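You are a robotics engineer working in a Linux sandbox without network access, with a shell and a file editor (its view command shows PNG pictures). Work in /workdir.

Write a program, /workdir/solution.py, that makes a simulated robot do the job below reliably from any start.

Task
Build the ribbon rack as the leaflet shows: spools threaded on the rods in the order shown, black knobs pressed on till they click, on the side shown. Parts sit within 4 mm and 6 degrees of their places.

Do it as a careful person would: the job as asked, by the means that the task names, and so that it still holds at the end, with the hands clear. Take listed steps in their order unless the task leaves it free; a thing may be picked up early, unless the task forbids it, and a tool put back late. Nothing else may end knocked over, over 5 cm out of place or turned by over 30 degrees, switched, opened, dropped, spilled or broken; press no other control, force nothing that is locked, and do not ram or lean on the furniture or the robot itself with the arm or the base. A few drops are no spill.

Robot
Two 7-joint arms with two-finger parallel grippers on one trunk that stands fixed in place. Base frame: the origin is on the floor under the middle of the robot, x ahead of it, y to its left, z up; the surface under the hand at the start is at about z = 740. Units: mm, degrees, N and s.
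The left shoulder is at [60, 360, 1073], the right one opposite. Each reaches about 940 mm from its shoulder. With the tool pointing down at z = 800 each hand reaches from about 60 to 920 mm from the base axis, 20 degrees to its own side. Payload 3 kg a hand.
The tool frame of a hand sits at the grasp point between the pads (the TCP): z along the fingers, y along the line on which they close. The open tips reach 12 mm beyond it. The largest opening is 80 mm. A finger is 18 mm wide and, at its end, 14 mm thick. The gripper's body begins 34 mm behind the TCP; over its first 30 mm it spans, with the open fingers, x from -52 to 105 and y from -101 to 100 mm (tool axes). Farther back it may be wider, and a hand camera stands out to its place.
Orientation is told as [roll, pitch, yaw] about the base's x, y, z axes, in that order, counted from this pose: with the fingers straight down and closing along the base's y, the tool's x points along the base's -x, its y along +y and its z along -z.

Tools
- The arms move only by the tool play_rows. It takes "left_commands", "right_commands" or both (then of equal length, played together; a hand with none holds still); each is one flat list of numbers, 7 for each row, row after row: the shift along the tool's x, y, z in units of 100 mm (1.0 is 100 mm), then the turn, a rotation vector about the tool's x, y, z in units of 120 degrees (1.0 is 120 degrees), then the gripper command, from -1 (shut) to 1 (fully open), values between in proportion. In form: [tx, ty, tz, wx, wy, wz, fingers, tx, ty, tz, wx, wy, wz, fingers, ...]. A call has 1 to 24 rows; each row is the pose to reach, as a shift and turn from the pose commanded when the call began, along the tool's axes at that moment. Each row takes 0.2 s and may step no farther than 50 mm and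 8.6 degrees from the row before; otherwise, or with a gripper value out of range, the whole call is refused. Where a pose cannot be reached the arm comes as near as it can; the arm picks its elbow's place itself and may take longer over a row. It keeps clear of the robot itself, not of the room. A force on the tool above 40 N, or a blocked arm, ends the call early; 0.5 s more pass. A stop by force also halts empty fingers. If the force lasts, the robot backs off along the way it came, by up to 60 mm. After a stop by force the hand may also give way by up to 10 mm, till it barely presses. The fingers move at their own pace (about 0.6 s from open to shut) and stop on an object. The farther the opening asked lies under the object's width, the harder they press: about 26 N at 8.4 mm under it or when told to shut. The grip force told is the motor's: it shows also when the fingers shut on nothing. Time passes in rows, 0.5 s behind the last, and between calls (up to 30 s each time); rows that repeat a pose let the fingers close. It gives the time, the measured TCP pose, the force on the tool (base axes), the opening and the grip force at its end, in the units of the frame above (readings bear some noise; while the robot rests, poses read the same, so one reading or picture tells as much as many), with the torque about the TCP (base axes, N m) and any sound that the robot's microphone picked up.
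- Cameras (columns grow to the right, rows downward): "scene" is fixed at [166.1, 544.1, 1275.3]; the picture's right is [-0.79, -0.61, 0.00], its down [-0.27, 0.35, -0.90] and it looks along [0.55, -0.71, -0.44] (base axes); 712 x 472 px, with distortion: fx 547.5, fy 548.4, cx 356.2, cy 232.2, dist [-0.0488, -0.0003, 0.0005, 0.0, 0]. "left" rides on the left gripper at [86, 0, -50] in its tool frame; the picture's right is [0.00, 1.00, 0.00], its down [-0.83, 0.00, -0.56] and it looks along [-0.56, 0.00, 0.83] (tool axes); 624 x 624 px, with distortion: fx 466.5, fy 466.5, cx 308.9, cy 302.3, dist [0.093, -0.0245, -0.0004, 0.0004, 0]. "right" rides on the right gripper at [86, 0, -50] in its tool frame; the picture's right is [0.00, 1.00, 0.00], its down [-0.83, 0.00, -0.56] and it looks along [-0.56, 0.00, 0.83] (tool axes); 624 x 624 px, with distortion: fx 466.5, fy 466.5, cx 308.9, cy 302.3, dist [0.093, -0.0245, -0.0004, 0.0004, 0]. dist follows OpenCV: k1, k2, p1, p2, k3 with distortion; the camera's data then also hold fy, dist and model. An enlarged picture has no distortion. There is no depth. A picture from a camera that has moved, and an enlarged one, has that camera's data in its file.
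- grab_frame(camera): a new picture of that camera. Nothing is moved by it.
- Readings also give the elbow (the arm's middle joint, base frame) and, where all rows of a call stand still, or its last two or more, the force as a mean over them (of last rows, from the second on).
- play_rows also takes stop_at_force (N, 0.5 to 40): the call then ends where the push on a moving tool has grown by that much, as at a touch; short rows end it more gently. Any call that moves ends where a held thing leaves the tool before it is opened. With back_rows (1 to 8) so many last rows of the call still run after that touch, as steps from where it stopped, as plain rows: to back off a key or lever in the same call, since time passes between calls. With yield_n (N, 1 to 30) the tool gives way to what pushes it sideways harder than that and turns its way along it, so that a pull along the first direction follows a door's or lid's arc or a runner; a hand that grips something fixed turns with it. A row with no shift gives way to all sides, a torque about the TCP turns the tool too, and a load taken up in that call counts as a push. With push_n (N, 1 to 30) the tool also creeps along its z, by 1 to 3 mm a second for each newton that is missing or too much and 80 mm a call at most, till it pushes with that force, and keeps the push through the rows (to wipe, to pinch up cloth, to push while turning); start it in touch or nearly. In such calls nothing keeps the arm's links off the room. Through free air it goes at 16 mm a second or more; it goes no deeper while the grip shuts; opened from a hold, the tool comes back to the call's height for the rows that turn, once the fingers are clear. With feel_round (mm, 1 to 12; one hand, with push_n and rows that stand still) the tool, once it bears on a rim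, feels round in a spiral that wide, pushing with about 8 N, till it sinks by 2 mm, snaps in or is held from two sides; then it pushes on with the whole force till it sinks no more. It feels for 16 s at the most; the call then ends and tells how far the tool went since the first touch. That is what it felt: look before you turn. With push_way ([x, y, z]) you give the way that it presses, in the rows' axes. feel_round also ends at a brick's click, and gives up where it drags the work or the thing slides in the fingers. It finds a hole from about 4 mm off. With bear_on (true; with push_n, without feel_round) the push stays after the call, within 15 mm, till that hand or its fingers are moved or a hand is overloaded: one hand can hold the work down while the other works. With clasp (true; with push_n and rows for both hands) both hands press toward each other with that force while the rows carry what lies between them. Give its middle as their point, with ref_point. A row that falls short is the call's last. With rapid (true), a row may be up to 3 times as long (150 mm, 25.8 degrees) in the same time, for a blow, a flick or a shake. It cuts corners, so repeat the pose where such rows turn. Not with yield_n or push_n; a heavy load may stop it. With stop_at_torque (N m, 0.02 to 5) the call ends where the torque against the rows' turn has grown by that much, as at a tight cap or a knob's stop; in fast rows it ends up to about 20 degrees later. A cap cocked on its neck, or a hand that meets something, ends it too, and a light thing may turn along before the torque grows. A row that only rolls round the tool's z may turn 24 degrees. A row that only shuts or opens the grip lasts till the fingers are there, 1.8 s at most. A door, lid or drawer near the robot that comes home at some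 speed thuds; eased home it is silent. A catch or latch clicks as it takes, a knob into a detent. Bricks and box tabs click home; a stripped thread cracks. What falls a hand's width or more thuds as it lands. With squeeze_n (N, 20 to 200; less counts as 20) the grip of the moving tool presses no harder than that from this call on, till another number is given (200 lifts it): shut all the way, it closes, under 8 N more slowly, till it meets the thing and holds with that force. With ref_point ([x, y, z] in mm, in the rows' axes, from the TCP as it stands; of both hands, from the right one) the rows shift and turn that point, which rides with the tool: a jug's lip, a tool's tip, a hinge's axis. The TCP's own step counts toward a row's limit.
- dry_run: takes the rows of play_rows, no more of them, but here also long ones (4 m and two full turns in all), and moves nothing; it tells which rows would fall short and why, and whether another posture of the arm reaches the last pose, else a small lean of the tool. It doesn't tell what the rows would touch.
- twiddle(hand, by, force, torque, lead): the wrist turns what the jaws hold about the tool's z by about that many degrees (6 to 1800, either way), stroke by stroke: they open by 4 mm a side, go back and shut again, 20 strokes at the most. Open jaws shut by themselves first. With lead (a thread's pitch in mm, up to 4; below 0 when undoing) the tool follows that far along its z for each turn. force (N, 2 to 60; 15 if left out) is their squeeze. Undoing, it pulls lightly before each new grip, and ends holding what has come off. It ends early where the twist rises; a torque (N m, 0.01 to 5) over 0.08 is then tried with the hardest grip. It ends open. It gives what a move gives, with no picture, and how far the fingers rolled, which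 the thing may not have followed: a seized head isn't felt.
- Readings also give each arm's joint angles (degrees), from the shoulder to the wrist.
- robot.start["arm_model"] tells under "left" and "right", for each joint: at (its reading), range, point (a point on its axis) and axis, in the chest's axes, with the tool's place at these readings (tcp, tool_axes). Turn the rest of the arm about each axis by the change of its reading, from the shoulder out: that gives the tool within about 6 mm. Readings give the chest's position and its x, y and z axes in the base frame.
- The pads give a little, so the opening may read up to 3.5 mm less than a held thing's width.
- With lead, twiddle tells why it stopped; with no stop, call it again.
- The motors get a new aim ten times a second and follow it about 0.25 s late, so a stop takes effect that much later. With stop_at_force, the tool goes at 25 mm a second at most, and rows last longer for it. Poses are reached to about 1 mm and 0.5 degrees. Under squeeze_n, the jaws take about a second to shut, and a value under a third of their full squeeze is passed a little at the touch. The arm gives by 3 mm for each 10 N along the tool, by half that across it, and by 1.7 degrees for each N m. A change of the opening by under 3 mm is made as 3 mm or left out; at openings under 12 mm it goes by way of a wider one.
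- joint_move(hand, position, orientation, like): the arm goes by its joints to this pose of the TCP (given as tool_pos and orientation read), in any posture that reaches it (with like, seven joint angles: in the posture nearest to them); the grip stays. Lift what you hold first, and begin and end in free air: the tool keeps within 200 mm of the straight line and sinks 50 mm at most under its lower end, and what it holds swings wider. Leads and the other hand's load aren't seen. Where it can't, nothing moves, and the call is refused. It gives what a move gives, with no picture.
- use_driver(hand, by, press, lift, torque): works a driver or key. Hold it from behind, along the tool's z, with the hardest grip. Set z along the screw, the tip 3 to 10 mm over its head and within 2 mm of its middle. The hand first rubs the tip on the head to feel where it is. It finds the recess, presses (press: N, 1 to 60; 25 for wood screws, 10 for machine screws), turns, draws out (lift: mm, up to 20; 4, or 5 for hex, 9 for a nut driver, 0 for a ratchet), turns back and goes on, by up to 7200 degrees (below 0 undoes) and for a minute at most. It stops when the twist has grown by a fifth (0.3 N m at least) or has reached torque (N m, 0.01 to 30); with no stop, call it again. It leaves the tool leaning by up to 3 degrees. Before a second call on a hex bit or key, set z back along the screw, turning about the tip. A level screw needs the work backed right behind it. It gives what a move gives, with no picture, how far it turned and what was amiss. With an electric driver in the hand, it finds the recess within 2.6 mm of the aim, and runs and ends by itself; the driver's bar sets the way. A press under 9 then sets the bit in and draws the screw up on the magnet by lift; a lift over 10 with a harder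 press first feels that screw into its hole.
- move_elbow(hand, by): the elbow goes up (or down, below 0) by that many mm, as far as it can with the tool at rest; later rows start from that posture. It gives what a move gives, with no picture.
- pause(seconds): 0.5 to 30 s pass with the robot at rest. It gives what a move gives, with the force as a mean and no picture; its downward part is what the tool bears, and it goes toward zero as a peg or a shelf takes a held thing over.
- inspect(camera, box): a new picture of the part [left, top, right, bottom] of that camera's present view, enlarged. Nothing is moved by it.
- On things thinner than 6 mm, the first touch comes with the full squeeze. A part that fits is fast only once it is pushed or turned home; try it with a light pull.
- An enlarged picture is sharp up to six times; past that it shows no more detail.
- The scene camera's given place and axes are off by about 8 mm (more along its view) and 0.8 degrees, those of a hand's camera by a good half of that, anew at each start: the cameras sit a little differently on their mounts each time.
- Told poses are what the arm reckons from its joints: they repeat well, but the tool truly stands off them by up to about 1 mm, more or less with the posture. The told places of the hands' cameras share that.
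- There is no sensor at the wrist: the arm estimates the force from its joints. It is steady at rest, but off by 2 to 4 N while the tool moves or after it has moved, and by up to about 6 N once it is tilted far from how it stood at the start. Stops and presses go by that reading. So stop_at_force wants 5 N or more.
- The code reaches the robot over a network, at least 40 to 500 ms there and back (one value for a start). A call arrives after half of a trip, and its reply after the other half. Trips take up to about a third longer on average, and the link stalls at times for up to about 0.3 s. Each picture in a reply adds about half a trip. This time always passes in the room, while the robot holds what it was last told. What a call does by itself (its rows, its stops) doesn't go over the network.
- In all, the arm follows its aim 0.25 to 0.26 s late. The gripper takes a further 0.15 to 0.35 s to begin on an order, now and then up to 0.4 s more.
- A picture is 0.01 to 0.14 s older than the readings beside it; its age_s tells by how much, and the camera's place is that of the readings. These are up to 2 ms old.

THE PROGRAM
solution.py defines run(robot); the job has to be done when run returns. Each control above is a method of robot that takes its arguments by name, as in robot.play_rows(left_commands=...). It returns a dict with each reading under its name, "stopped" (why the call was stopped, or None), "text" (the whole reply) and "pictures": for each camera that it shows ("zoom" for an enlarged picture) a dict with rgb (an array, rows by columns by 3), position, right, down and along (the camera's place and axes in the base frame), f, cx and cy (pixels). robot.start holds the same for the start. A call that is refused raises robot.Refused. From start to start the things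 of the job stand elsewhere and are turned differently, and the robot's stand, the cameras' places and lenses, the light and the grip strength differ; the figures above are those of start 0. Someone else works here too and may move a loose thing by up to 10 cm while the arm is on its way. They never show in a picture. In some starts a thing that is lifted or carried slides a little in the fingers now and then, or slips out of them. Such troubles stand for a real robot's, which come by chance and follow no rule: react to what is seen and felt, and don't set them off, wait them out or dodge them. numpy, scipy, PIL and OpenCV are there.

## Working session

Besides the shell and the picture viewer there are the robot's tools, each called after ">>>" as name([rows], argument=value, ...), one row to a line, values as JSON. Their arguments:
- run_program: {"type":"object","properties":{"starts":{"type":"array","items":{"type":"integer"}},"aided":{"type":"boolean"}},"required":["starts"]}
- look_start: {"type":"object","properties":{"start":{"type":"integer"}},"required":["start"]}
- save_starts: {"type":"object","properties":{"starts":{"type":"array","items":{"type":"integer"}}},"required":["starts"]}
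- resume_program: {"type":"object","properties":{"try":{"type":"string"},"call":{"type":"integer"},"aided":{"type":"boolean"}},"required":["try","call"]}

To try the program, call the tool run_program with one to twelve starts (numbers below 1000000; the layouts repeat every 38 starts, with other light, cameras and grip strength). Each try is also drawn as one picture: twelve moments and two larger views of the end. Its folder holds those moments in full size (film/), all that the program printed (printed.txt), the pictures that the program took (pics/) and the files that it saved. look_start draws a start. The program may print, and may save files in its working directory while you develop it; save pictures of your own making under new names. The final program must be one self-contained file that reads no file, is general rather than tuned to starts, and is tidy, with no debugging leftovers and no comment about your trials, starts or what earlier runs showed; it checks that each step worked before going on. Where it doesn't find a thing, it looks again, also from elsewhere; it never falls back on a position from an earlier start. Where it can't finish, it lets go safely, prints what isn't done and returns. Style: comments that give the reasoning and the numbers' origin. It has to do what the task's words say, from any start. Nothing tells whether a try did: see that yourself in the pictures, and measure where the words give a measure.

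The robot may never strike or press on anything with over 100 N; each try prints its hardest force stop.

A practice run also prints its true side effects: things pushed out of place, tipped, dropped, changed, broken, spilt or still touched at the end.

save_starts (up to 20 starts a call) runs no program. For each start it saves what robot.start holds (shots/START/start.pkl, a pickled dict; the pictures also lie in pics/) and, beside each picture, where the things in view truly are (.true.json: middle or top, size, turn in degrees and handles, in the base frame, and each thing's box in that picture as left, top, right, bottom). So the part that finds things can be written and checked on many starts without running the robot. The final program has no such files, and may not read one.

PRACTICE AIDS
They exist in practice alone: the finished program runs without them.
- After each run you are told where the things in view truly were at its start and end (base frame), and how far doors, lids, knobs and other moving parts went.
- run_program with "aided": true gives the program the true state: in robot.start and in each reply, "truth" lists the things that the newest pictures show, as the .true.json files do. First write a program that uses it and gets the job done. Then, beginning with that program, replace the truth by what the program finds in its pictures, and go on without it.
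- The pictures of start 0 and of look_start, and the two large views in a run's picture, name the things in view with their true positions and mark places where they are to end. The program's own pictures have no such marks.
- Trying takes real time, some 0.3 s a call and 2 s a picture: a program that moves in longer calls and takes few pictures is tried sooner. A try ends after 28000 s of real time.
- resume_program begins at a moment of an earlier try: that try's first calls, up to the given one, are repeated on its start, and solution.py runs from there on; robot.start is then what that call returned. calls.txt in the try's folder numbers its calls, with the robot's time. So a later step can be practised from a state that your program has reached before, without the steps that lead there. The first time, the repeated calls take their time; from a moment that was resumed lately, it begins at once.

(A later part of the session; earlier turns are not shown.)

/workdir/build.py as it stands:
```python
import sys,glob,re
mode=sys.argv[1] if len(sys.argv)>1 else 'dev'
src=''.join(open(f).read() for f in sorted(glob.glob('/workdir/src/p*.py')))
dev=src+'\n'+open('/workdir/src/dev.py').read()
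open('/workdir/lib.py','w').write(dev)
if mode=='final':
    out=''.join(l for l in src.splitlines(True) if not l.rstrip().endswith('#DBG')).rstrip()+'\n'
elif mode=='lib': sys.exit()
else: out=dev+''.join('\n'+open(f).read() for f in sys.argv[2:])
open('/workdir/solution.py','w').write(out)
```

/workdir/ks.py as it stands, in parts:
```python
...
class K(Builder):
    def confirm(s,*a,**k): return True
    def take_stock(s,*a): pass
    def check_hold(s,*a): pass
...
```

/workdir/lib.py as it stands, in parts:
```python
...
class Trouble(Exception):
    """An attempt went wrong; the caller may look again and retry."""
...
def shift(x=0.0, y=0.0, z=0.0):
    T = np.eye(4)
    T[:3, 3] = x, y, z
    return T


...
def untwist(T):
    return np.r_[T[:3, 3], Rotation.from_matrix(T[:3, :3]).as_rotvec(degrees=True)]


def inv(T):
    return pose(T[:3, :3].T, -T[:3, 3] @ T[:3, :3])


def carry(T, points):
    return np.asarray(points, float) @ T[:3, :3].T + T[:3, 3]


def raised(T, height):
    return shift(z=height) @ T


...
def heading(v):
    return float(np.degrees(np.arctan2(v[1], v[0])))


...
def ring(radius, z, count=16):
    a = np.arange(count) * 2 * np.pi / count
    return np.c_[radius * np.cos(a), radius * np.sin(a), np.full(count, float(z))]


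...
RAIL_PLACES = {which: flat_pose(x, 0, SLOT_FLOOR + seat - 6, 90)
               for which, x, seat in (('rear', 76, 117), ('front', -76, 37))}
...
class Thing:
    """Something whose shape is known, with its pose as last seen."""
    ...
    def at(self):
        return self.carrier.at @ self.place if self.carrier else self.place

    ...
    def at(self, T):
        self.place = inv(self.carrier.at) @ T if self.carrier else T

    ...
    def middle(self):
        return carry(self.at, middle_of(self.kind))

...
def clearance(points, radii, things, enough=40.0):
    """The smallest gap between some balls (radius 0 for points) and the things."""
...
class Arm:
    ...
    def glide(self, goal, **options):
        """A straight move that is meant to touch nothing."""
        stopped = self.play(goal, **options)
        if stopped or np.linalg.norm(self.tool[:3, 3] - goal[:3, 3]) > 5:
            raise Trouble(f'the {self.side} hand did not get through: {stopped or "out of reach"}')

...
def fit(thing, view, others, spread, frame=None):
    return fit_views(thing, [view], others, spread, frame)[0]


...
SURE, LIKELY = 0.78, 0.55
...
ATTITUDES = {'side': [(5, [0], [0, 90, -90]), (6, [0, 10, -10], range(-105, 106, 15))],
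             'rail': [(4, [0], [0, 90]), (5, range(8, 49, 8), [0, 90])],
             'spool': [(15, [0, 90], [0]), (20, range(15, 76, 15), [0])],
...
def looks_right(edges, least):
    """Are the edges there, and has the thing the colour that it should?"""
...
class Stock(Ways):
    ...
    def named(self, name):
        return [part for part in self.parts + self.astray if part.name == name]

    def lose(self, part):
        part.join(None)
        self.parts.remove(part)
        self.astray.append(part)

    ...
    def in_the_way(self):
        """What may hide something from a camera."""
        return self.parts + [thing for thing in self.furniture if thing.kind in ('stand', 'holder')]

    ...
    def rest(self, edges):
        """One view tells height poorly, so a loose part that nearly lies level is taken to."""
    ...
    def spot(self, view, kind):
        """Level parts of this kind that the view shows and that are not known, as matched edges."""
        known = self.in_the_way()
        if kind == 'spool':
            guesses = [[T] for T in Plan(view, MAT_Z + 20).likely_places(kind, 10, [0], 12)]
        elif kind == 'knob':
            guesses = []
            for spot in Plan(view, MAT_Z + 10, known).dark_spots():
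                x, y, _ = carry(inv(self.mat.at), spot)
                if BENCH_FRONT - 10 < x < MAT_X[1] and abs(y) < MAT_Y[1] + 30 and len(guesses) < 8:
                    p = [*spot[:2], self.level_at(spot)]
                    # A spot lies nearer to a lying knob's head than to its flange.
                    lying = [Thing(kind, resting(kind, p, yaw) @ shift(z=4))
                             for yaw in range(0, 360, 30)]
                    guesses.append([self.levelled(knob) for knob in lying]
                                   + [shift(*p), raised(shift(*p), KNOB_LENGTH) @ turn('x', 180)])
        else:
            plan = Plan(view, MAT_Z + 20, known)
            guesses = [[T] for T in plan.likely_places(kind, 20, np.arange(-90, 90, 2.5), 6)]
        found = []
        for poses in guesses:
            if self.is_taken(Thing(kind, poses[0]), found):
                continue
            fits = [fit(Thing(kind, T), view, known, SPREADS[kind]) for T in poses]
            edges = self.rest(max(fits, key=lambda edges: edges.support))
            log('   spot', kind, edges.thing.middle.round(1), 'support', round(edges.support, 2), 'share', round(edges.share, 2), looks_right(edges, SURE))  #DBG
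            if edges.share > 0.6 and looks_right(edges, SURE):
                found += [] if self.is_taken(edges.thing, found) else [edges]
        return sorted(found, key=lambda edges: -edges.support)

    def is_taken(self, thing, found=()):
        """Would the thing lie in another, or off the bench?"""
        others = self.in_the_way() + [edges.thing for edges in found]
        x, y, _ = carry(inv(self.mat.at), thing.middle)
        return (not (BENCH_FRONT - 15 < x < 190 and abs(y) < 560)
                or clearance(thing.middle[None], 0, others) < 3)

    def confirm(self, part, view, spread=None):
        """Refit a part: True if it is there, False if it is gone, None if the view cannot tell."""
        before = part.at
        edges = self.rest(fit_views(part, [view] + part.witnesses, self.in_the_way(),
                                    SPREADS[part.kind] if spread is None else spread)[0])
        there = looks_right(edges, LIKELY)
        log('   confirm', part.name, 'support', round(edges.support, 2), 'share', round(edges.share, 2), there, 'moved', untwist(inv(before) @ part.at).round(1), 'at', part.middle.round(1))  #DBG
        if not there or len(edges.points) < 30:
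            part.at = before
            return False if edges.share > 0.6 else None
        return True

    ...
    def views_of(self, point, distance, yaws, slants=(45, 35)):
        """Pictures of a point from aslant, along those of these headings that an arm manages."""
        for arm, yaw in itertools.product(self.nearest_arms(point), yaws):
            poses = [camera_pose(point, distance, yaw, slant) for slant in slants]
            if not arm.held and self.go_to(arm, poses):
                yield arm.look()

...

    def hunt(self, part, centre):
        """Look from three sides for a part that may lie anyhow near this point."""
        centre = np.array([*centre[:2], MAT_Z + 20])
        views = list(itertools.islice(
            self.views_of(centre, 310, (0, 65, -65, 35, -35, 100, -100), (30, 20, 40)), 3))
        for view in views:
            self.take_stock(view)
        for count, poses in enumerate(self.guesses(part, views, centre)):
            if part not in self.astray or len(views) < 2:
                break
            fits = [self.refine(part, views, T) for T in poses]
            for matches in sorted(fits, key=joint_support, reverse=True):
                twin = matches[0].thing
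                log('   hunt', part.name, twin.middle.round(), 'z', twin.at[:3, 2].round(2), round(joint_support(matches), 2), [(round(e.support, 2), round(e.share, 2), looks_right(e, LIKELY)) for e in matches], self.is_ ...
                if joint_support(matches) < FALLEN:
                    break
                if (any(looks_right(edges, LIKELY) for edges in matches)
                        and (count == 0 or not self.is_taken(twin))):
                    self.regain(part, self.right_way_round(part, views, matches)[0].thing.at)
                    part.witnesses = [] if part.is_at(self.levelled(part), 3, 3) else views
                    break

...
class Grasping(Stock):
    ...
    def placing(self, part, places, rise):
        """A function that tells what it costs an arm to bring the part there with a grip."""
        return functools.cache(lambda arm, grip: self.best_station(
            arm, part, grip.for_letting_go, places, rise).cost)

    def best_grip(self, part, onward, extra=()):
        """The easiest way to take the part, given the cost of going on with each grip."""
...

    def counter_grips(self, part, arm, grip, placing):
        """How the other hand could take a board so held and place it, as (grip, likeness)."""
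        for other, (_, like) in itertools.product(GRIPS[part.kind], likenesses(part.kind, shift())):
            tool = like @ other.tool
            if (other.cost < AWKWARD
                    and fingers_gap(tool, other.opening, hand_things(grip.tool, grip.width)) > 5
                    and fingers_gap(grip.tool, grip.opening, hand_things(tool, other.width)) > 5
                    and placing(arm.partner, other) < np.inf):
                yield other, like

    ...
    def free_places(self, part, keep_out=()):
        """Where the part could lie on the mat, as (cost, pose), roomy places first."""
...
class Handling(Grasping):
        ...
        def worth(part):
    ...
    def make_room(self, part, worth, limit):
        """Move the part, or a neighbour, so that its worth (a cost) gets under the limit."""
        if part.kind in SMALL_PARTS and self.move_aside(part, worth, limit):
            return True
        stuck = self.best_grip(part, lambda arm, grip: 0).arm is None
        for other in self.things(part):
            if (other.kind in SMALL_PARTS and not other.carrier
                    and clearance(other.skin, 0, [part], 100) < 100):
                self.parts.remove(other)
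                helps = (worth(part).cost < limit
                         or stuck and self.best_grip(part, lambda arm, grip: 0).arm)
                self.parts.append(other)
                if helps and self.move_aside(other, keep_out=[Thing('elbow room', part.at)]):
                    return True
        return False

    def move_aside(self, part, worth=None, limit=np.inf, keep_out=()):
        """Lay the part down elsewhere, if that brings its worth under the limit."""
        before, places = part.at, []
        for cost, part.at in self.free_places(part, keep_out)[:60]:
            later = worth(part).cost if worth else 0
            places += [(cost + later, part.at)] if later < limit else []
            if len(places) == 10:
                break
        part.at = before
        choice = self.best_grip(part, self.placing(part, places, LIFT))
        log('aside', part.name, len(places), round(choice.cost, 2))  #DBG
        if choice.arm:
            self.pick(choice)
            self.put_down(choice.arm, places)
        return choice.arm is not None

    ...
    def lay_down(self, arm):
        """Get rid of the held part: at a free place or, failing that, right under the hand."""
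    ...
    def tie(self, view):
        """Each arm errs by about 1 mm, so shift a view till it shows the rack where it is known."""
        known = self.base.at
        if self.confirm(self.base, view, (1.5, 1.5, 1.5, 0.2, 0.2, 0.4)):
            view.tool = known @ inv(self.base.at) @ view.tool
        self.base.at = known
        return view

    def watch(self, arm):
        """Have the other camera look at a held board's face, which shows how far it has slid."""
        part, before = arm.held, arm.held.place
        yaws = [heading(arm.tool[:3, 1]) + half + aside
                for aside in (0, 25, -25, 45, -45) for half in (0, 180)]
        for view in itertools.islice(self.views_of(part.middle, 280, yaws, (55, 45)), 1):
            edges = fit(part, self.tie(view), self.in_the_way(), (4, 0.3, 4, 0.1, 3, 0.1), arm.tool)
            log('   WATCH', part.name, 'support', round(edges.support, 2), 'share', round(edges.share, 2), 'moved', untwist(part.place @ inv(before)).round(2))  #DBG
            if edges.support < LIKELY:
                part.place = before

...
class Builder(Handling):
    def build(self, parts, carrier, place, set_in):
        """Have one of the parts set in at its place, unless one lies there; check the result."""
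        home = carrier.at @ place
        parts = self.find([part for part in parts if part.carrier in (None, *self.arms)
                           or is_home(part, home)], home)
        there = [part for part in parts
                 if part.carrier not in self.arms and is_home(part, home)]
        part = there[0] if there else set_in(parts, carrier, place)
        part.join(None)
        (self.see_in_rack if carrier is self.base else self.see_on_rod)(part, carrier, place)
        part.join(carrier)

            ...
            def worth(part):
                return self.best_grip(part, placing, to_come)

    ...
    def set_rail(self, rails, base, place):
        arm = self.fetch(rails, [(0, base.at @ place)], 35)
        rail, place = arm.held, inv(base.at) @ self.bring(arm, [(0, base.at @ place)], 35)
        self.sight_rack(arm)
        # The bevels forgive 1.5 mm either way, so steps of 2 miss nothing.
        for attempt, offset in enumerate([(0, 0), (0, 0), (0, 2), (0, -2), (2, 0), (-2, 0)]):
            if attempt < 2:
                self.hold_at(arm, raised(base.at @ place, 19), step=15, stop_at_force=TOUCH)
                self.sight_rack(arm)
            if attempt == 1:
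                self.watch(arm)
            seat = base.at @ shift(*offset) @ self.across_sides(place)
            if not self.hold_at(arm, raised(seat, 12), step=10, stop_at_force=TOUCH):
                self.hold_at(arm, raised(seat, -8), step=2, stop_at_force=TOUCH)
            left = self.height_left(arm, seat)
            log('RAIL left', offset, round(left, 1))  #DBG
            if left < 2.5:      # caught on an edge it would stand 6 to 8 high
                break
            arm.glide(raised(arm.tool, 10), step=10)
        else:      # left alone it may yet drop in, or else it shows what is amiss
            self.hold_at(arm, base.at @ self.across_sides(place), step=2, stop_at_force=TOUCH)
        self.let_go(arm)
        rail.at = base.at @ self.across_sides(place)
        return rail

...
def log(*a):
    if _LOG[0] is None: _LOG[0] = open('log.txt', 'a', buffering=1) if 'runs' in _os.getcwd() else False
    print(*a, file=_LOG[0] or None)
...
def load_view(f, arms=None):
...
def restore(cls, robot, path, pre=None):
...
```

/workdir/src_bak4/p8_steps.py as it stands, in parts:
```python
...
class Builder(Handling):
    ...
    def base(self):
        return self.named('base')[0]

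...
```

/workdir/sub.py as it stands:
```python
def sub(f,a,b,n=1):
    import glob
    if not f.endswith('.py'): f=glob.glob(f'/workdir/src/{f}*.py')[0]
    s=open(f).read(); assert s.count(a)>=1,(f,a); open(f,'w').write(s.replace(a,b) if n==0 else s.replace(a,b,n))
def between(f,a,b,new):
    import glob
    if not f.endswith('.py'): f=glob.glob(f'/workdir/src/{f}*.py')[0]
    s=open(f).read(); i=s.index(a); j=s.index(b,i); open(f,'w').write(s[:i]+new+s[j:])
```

View /workdir/v/a.png

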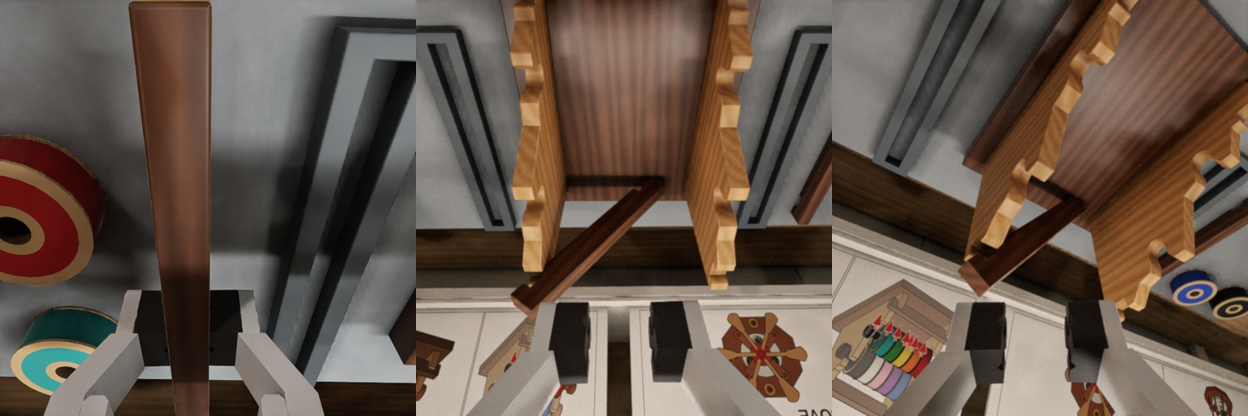

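```bash
cd /workdir && cat > /tmp/e10.py <<'EOF'
from sub import *
# rail: search along its length
sub('p6','''    def confirm(self, part, view, spread=None):''','''    def slide_along(self, edges, others):
        """A rail's long edges also fit where it has slid along them, so try other places too."""
        rail, best = edges.thing, edges
        for x in sorted(range(-108, 109, 9), key=abs) if edges.support < 0.93 else ():
            twin = Thing('rail', rail.at @ shift(x))
            found = fit(twin, edges.view, [other for other in others if other is not rail],
                        (3, 0.7, 0.3, 0.2, 0.1, 0.5), twin.at)
            if found.support > best.support + 0.06 and found.share > 0.7 * edges.share:
                best = found
        log('   along', round(edges.support, 2), round(best.support, 2), untwist(inv(rail.at) @ best.thing.at).round(1))  #DBG
        rail.at, best.thing = best.thing.at, rail
        return best

    def confirm(self, part, view, spread=None):''')
sub('p6','''        there = looks_right(edges, LIKELY)
''','''        if part.kind == 'rail' and not part.carrier and not part.witnesses:
            edges = self.slide_along(edges, self.in_the_way())
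        there = looks_right(edges, LIKELY)
''')
sub('p6',"""            edges = self.rest(max(fits, key=lambda edges: edges.support))
""","""            edges = self.rest(max(fits, key=lambda edges: edges.support))
            if kind == 'rail' and edges.support > LIKELY:
                edges = self.slide_along(edges, known)
""")
# unsupported finds
sub('p6','''    def hunt(self, part, centre):''','''    def could_rest(self, thing):
        """Does it lie free, and touch other things on all sides of its middle?"""
        skin, things = thing.skin[::2], self.things()
        gaps = np.min([solid.distance(carry(inv(other.at), skin))
                       for other in things for solid in other.solids], 0)
        reach = (skin[gaps < 5] - thing.middle) @ ring(1, 0, 8).T
        return not self.is_taken(thing) and (reach > -8).any(0).all()

    def hunt(self, part, centre):''')
sub('p6',"(count == 0 or not self.is_taken(twin))","(count == 0 or self.could_rest(twin))")
sub('p6',"self.is_taken(twin))  #DBG","self.could_rest(twin))  #DBG")
sub('p6',"(5, range(8, 49, 8), [0, 90])]","(5, range(8, 65, 8), [0, 90])]")
# planning bounds
sub('p7','''        before, places = part.at, []
        for cost, part.at in self.free_places(part, keep_out)[:60]:
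''','''        if self.is_stuck(part):
            return False
        before, places = part.at, []
        for count, (cost, part.at) in enumerate(self.free_places(part, keep_out)[:40]):
''')
sub('p7',"            if len(places) == 10:\n","            if len(places) == 10 or count == 15 and not places:\n")
sub('p7',"        stuck = self.best_grip(part, lambda arm, grip: 0).arm is None\n","        stuck = self.is_stuck(part)\n")
sub('p7','''                helps = (worth(part).cost < limit
                         or stuck and self.best_grip(part, lambda arm, grip: 0).arm)
''','''                helps = not self.is_stuck(part) and (stuck or worth(part).cost < limit)
''')
sub('p7','''    def counter_grips(self,''','''    def is_stuck(self, part):
        return self.best_grip(part, lambda arm, grip: 0).arm is None

    def counter_grips(self,''')
# watch from more places
between('p7',"        yaws = [heading(arm.tool[:3, 1]) + half + aside","            edges = fit(part, self.tie(view)",'''        yaws = [heading(arm.tool[:3, 1]) + half + aside
                for aside in (0, 25, -25, 45, -45, 60, -60) for half in (0, 180)]
        views = itertools.chain(*(self.views_of(part.middle, distance, yaws, (55, 45, 68))
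                                  for distance in (280, 380)))
        for view in itertools.islice(views, 1):
''')
sub('p7',"(4, 0.3, 4, 0.1, 3, 0.1), arm.tool)","(6, 0.3, 4, 0.1, 3, 0.1), arm.tool)")
# rail that sinks too deep; a part that lies in the way is taken first
sub('p8','''            if left < 2.5:      # caught on an edge it would stand 6 to 8 high
                break
            arm.glide(raised(arm.tool, 10), step=10)
''','''            if abs(left) < 2.5:      # caught on an edge it would stand 6 to 8 high
                break
            arm.glide(raised(arm.tool, 16 - min(left, 6)), step=10)
            if left < 0:
                self.lay_down(arm)
                raise Trouble('the rail has sunk past its seat')
''')
sub('p8','''        part = there[0] if there else set_in(parts, carrier, place)
''','''        astride = [part for part in parts      # in the way of any other
                   if clearance(part.skin, 0, [Thing(part.kind, home)]) < 10]
        part = there[0] if there else set_in(astride or parts, carrier, place)
''')
EOF
python /tmp/e10.py; python build.py lib
cat > /tmp/d10.py <<'EOF'
import sys,time; sys.path.insert(0,'/workdir')
import lib; from lib import *
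w=restore(Builder,None,'runs/040_start1/state_3.pkl')
r=min(w.named('rail'),key=lambda p:p.middle[1])
V=lambda n:load_view(f'runs/040_start1/v{n:03d}.pkl')
t=time.time(); w.confirm(r,V(31)); w.confirm(r,V(32)); print(time.time()-t)
w.lose(r); r.haunts={}
w.views_of=lambda *a:iter([V(40),V(41),V(42)]); w.take_stock=lambda *a:None
old=lib.log; lib.log=lambda *a:old(*a[:6],a[-1]) if 'hunt' in a[0] else None
t=time.time(); w.hunt(r,np.array([784,-31,874.])); print(r in w.parts,r.middle,r.at[:3,0],time.time()-t)
if r in w.parts:
    t=time.time(); c=w.best_grip(r,lambda a,g:0); print(c.cost,time.time()-t)
    c=w.best_grip(r,w.placing(r,[(0,w.base.at@RAIL_PLACES['rear'])],35)); print(c.cost,time.time()-t)
EOF
python /tmp/d10.py 2>&1 | cut -c1-150 | tail -16
```

```text
   along 0.72 0.97 [-23.4  -0.1  -0.1  -0.2   0.    0.1]
   confirm rail support 0.97 share 0.88 True moved [-30.8  -4.2  -0.1  -0.3  -0.    0.3] at [ 732.7 -224.9  758.9]
   along 1.0 1.0 [0. 0. 0. 0. 0. 0.]
   confirm rail support 1.0 share 0.88 True moved [-0.6  0.4  0.1  0.3 -0.  -0.2] at [ 732.1 -224.7  759. ]
0.7525651454925537
   hunt rail [696. -91. 779.] z [0.06 0.06 1.  ] 0.73 False
   hunt rail [736. 102. 756.] z [ 0.   -0.99 -0.16] 0.72 False
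   hunt rail [920. -68. 745.] z [0.03 0.01 1.  ] 0.36 True
   hunt rail [696. -91. 779.] z [0.06 0.06 1.  ] 0.73 False
   hunt rail [736. 102. 756.] z [ 0.   -0.99 -0.16] 0.72 False
   hunt rail [920. -68. 745.] z [0.03 0.01 1.  ] 0.36 True
   hunt rail [ 818. -124.  866.] z [ 0.35 -0.26  0.9 ] 0.4 True
   hunt rail [783. -52. 835.] z [-0.04  0.8   0.6 ] 0.8 True
True [782.99 -51.78 835.06] [ 0.02  0.6  -0.8 ] 86.08488631248474
3.4758331085961194 0.30049777030944824
4.429459689699098 0.6403219699859619
```

```bash
cd /workdir && timeout 400 python ks.py 12 | tail -3 | cut -c1-200; python build.py dev && python -c "import ast;ast.parse(open('solution.py').read())"
```

```text
pick rail right cost 3.0 [-28.   0.  16.   0. 166.   0.] 28 tool z [ 0.24  0.01 -0.97] t 0.0
RAIL left (0, 0) -8.0
12 False 77 45s ng room:knor,36s | FAIL the rear rail: the rail has sunk past its seat
```

```bash
cd /workdir && sed -i 's/^    def take_stock(s,\*a): pass/&\n    def height_left(s,*a): return 0/' ks.py && (timeout 500 python ks.py 12 | tail -1 | cut -c1-200 & timeout 500 python ks.py 17 | tail -1 | cut -c1-200; wait); python build.py dev
```

```text
17 False 304 159s ng room:knor,42s | front rail:rail+rail,7s | FAIL setting the lower knob on: no free way for the left arm
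12 True 337 209s ng room:knor,37s | front rail:rail+rail,28s | lower rod:loal,36s
```

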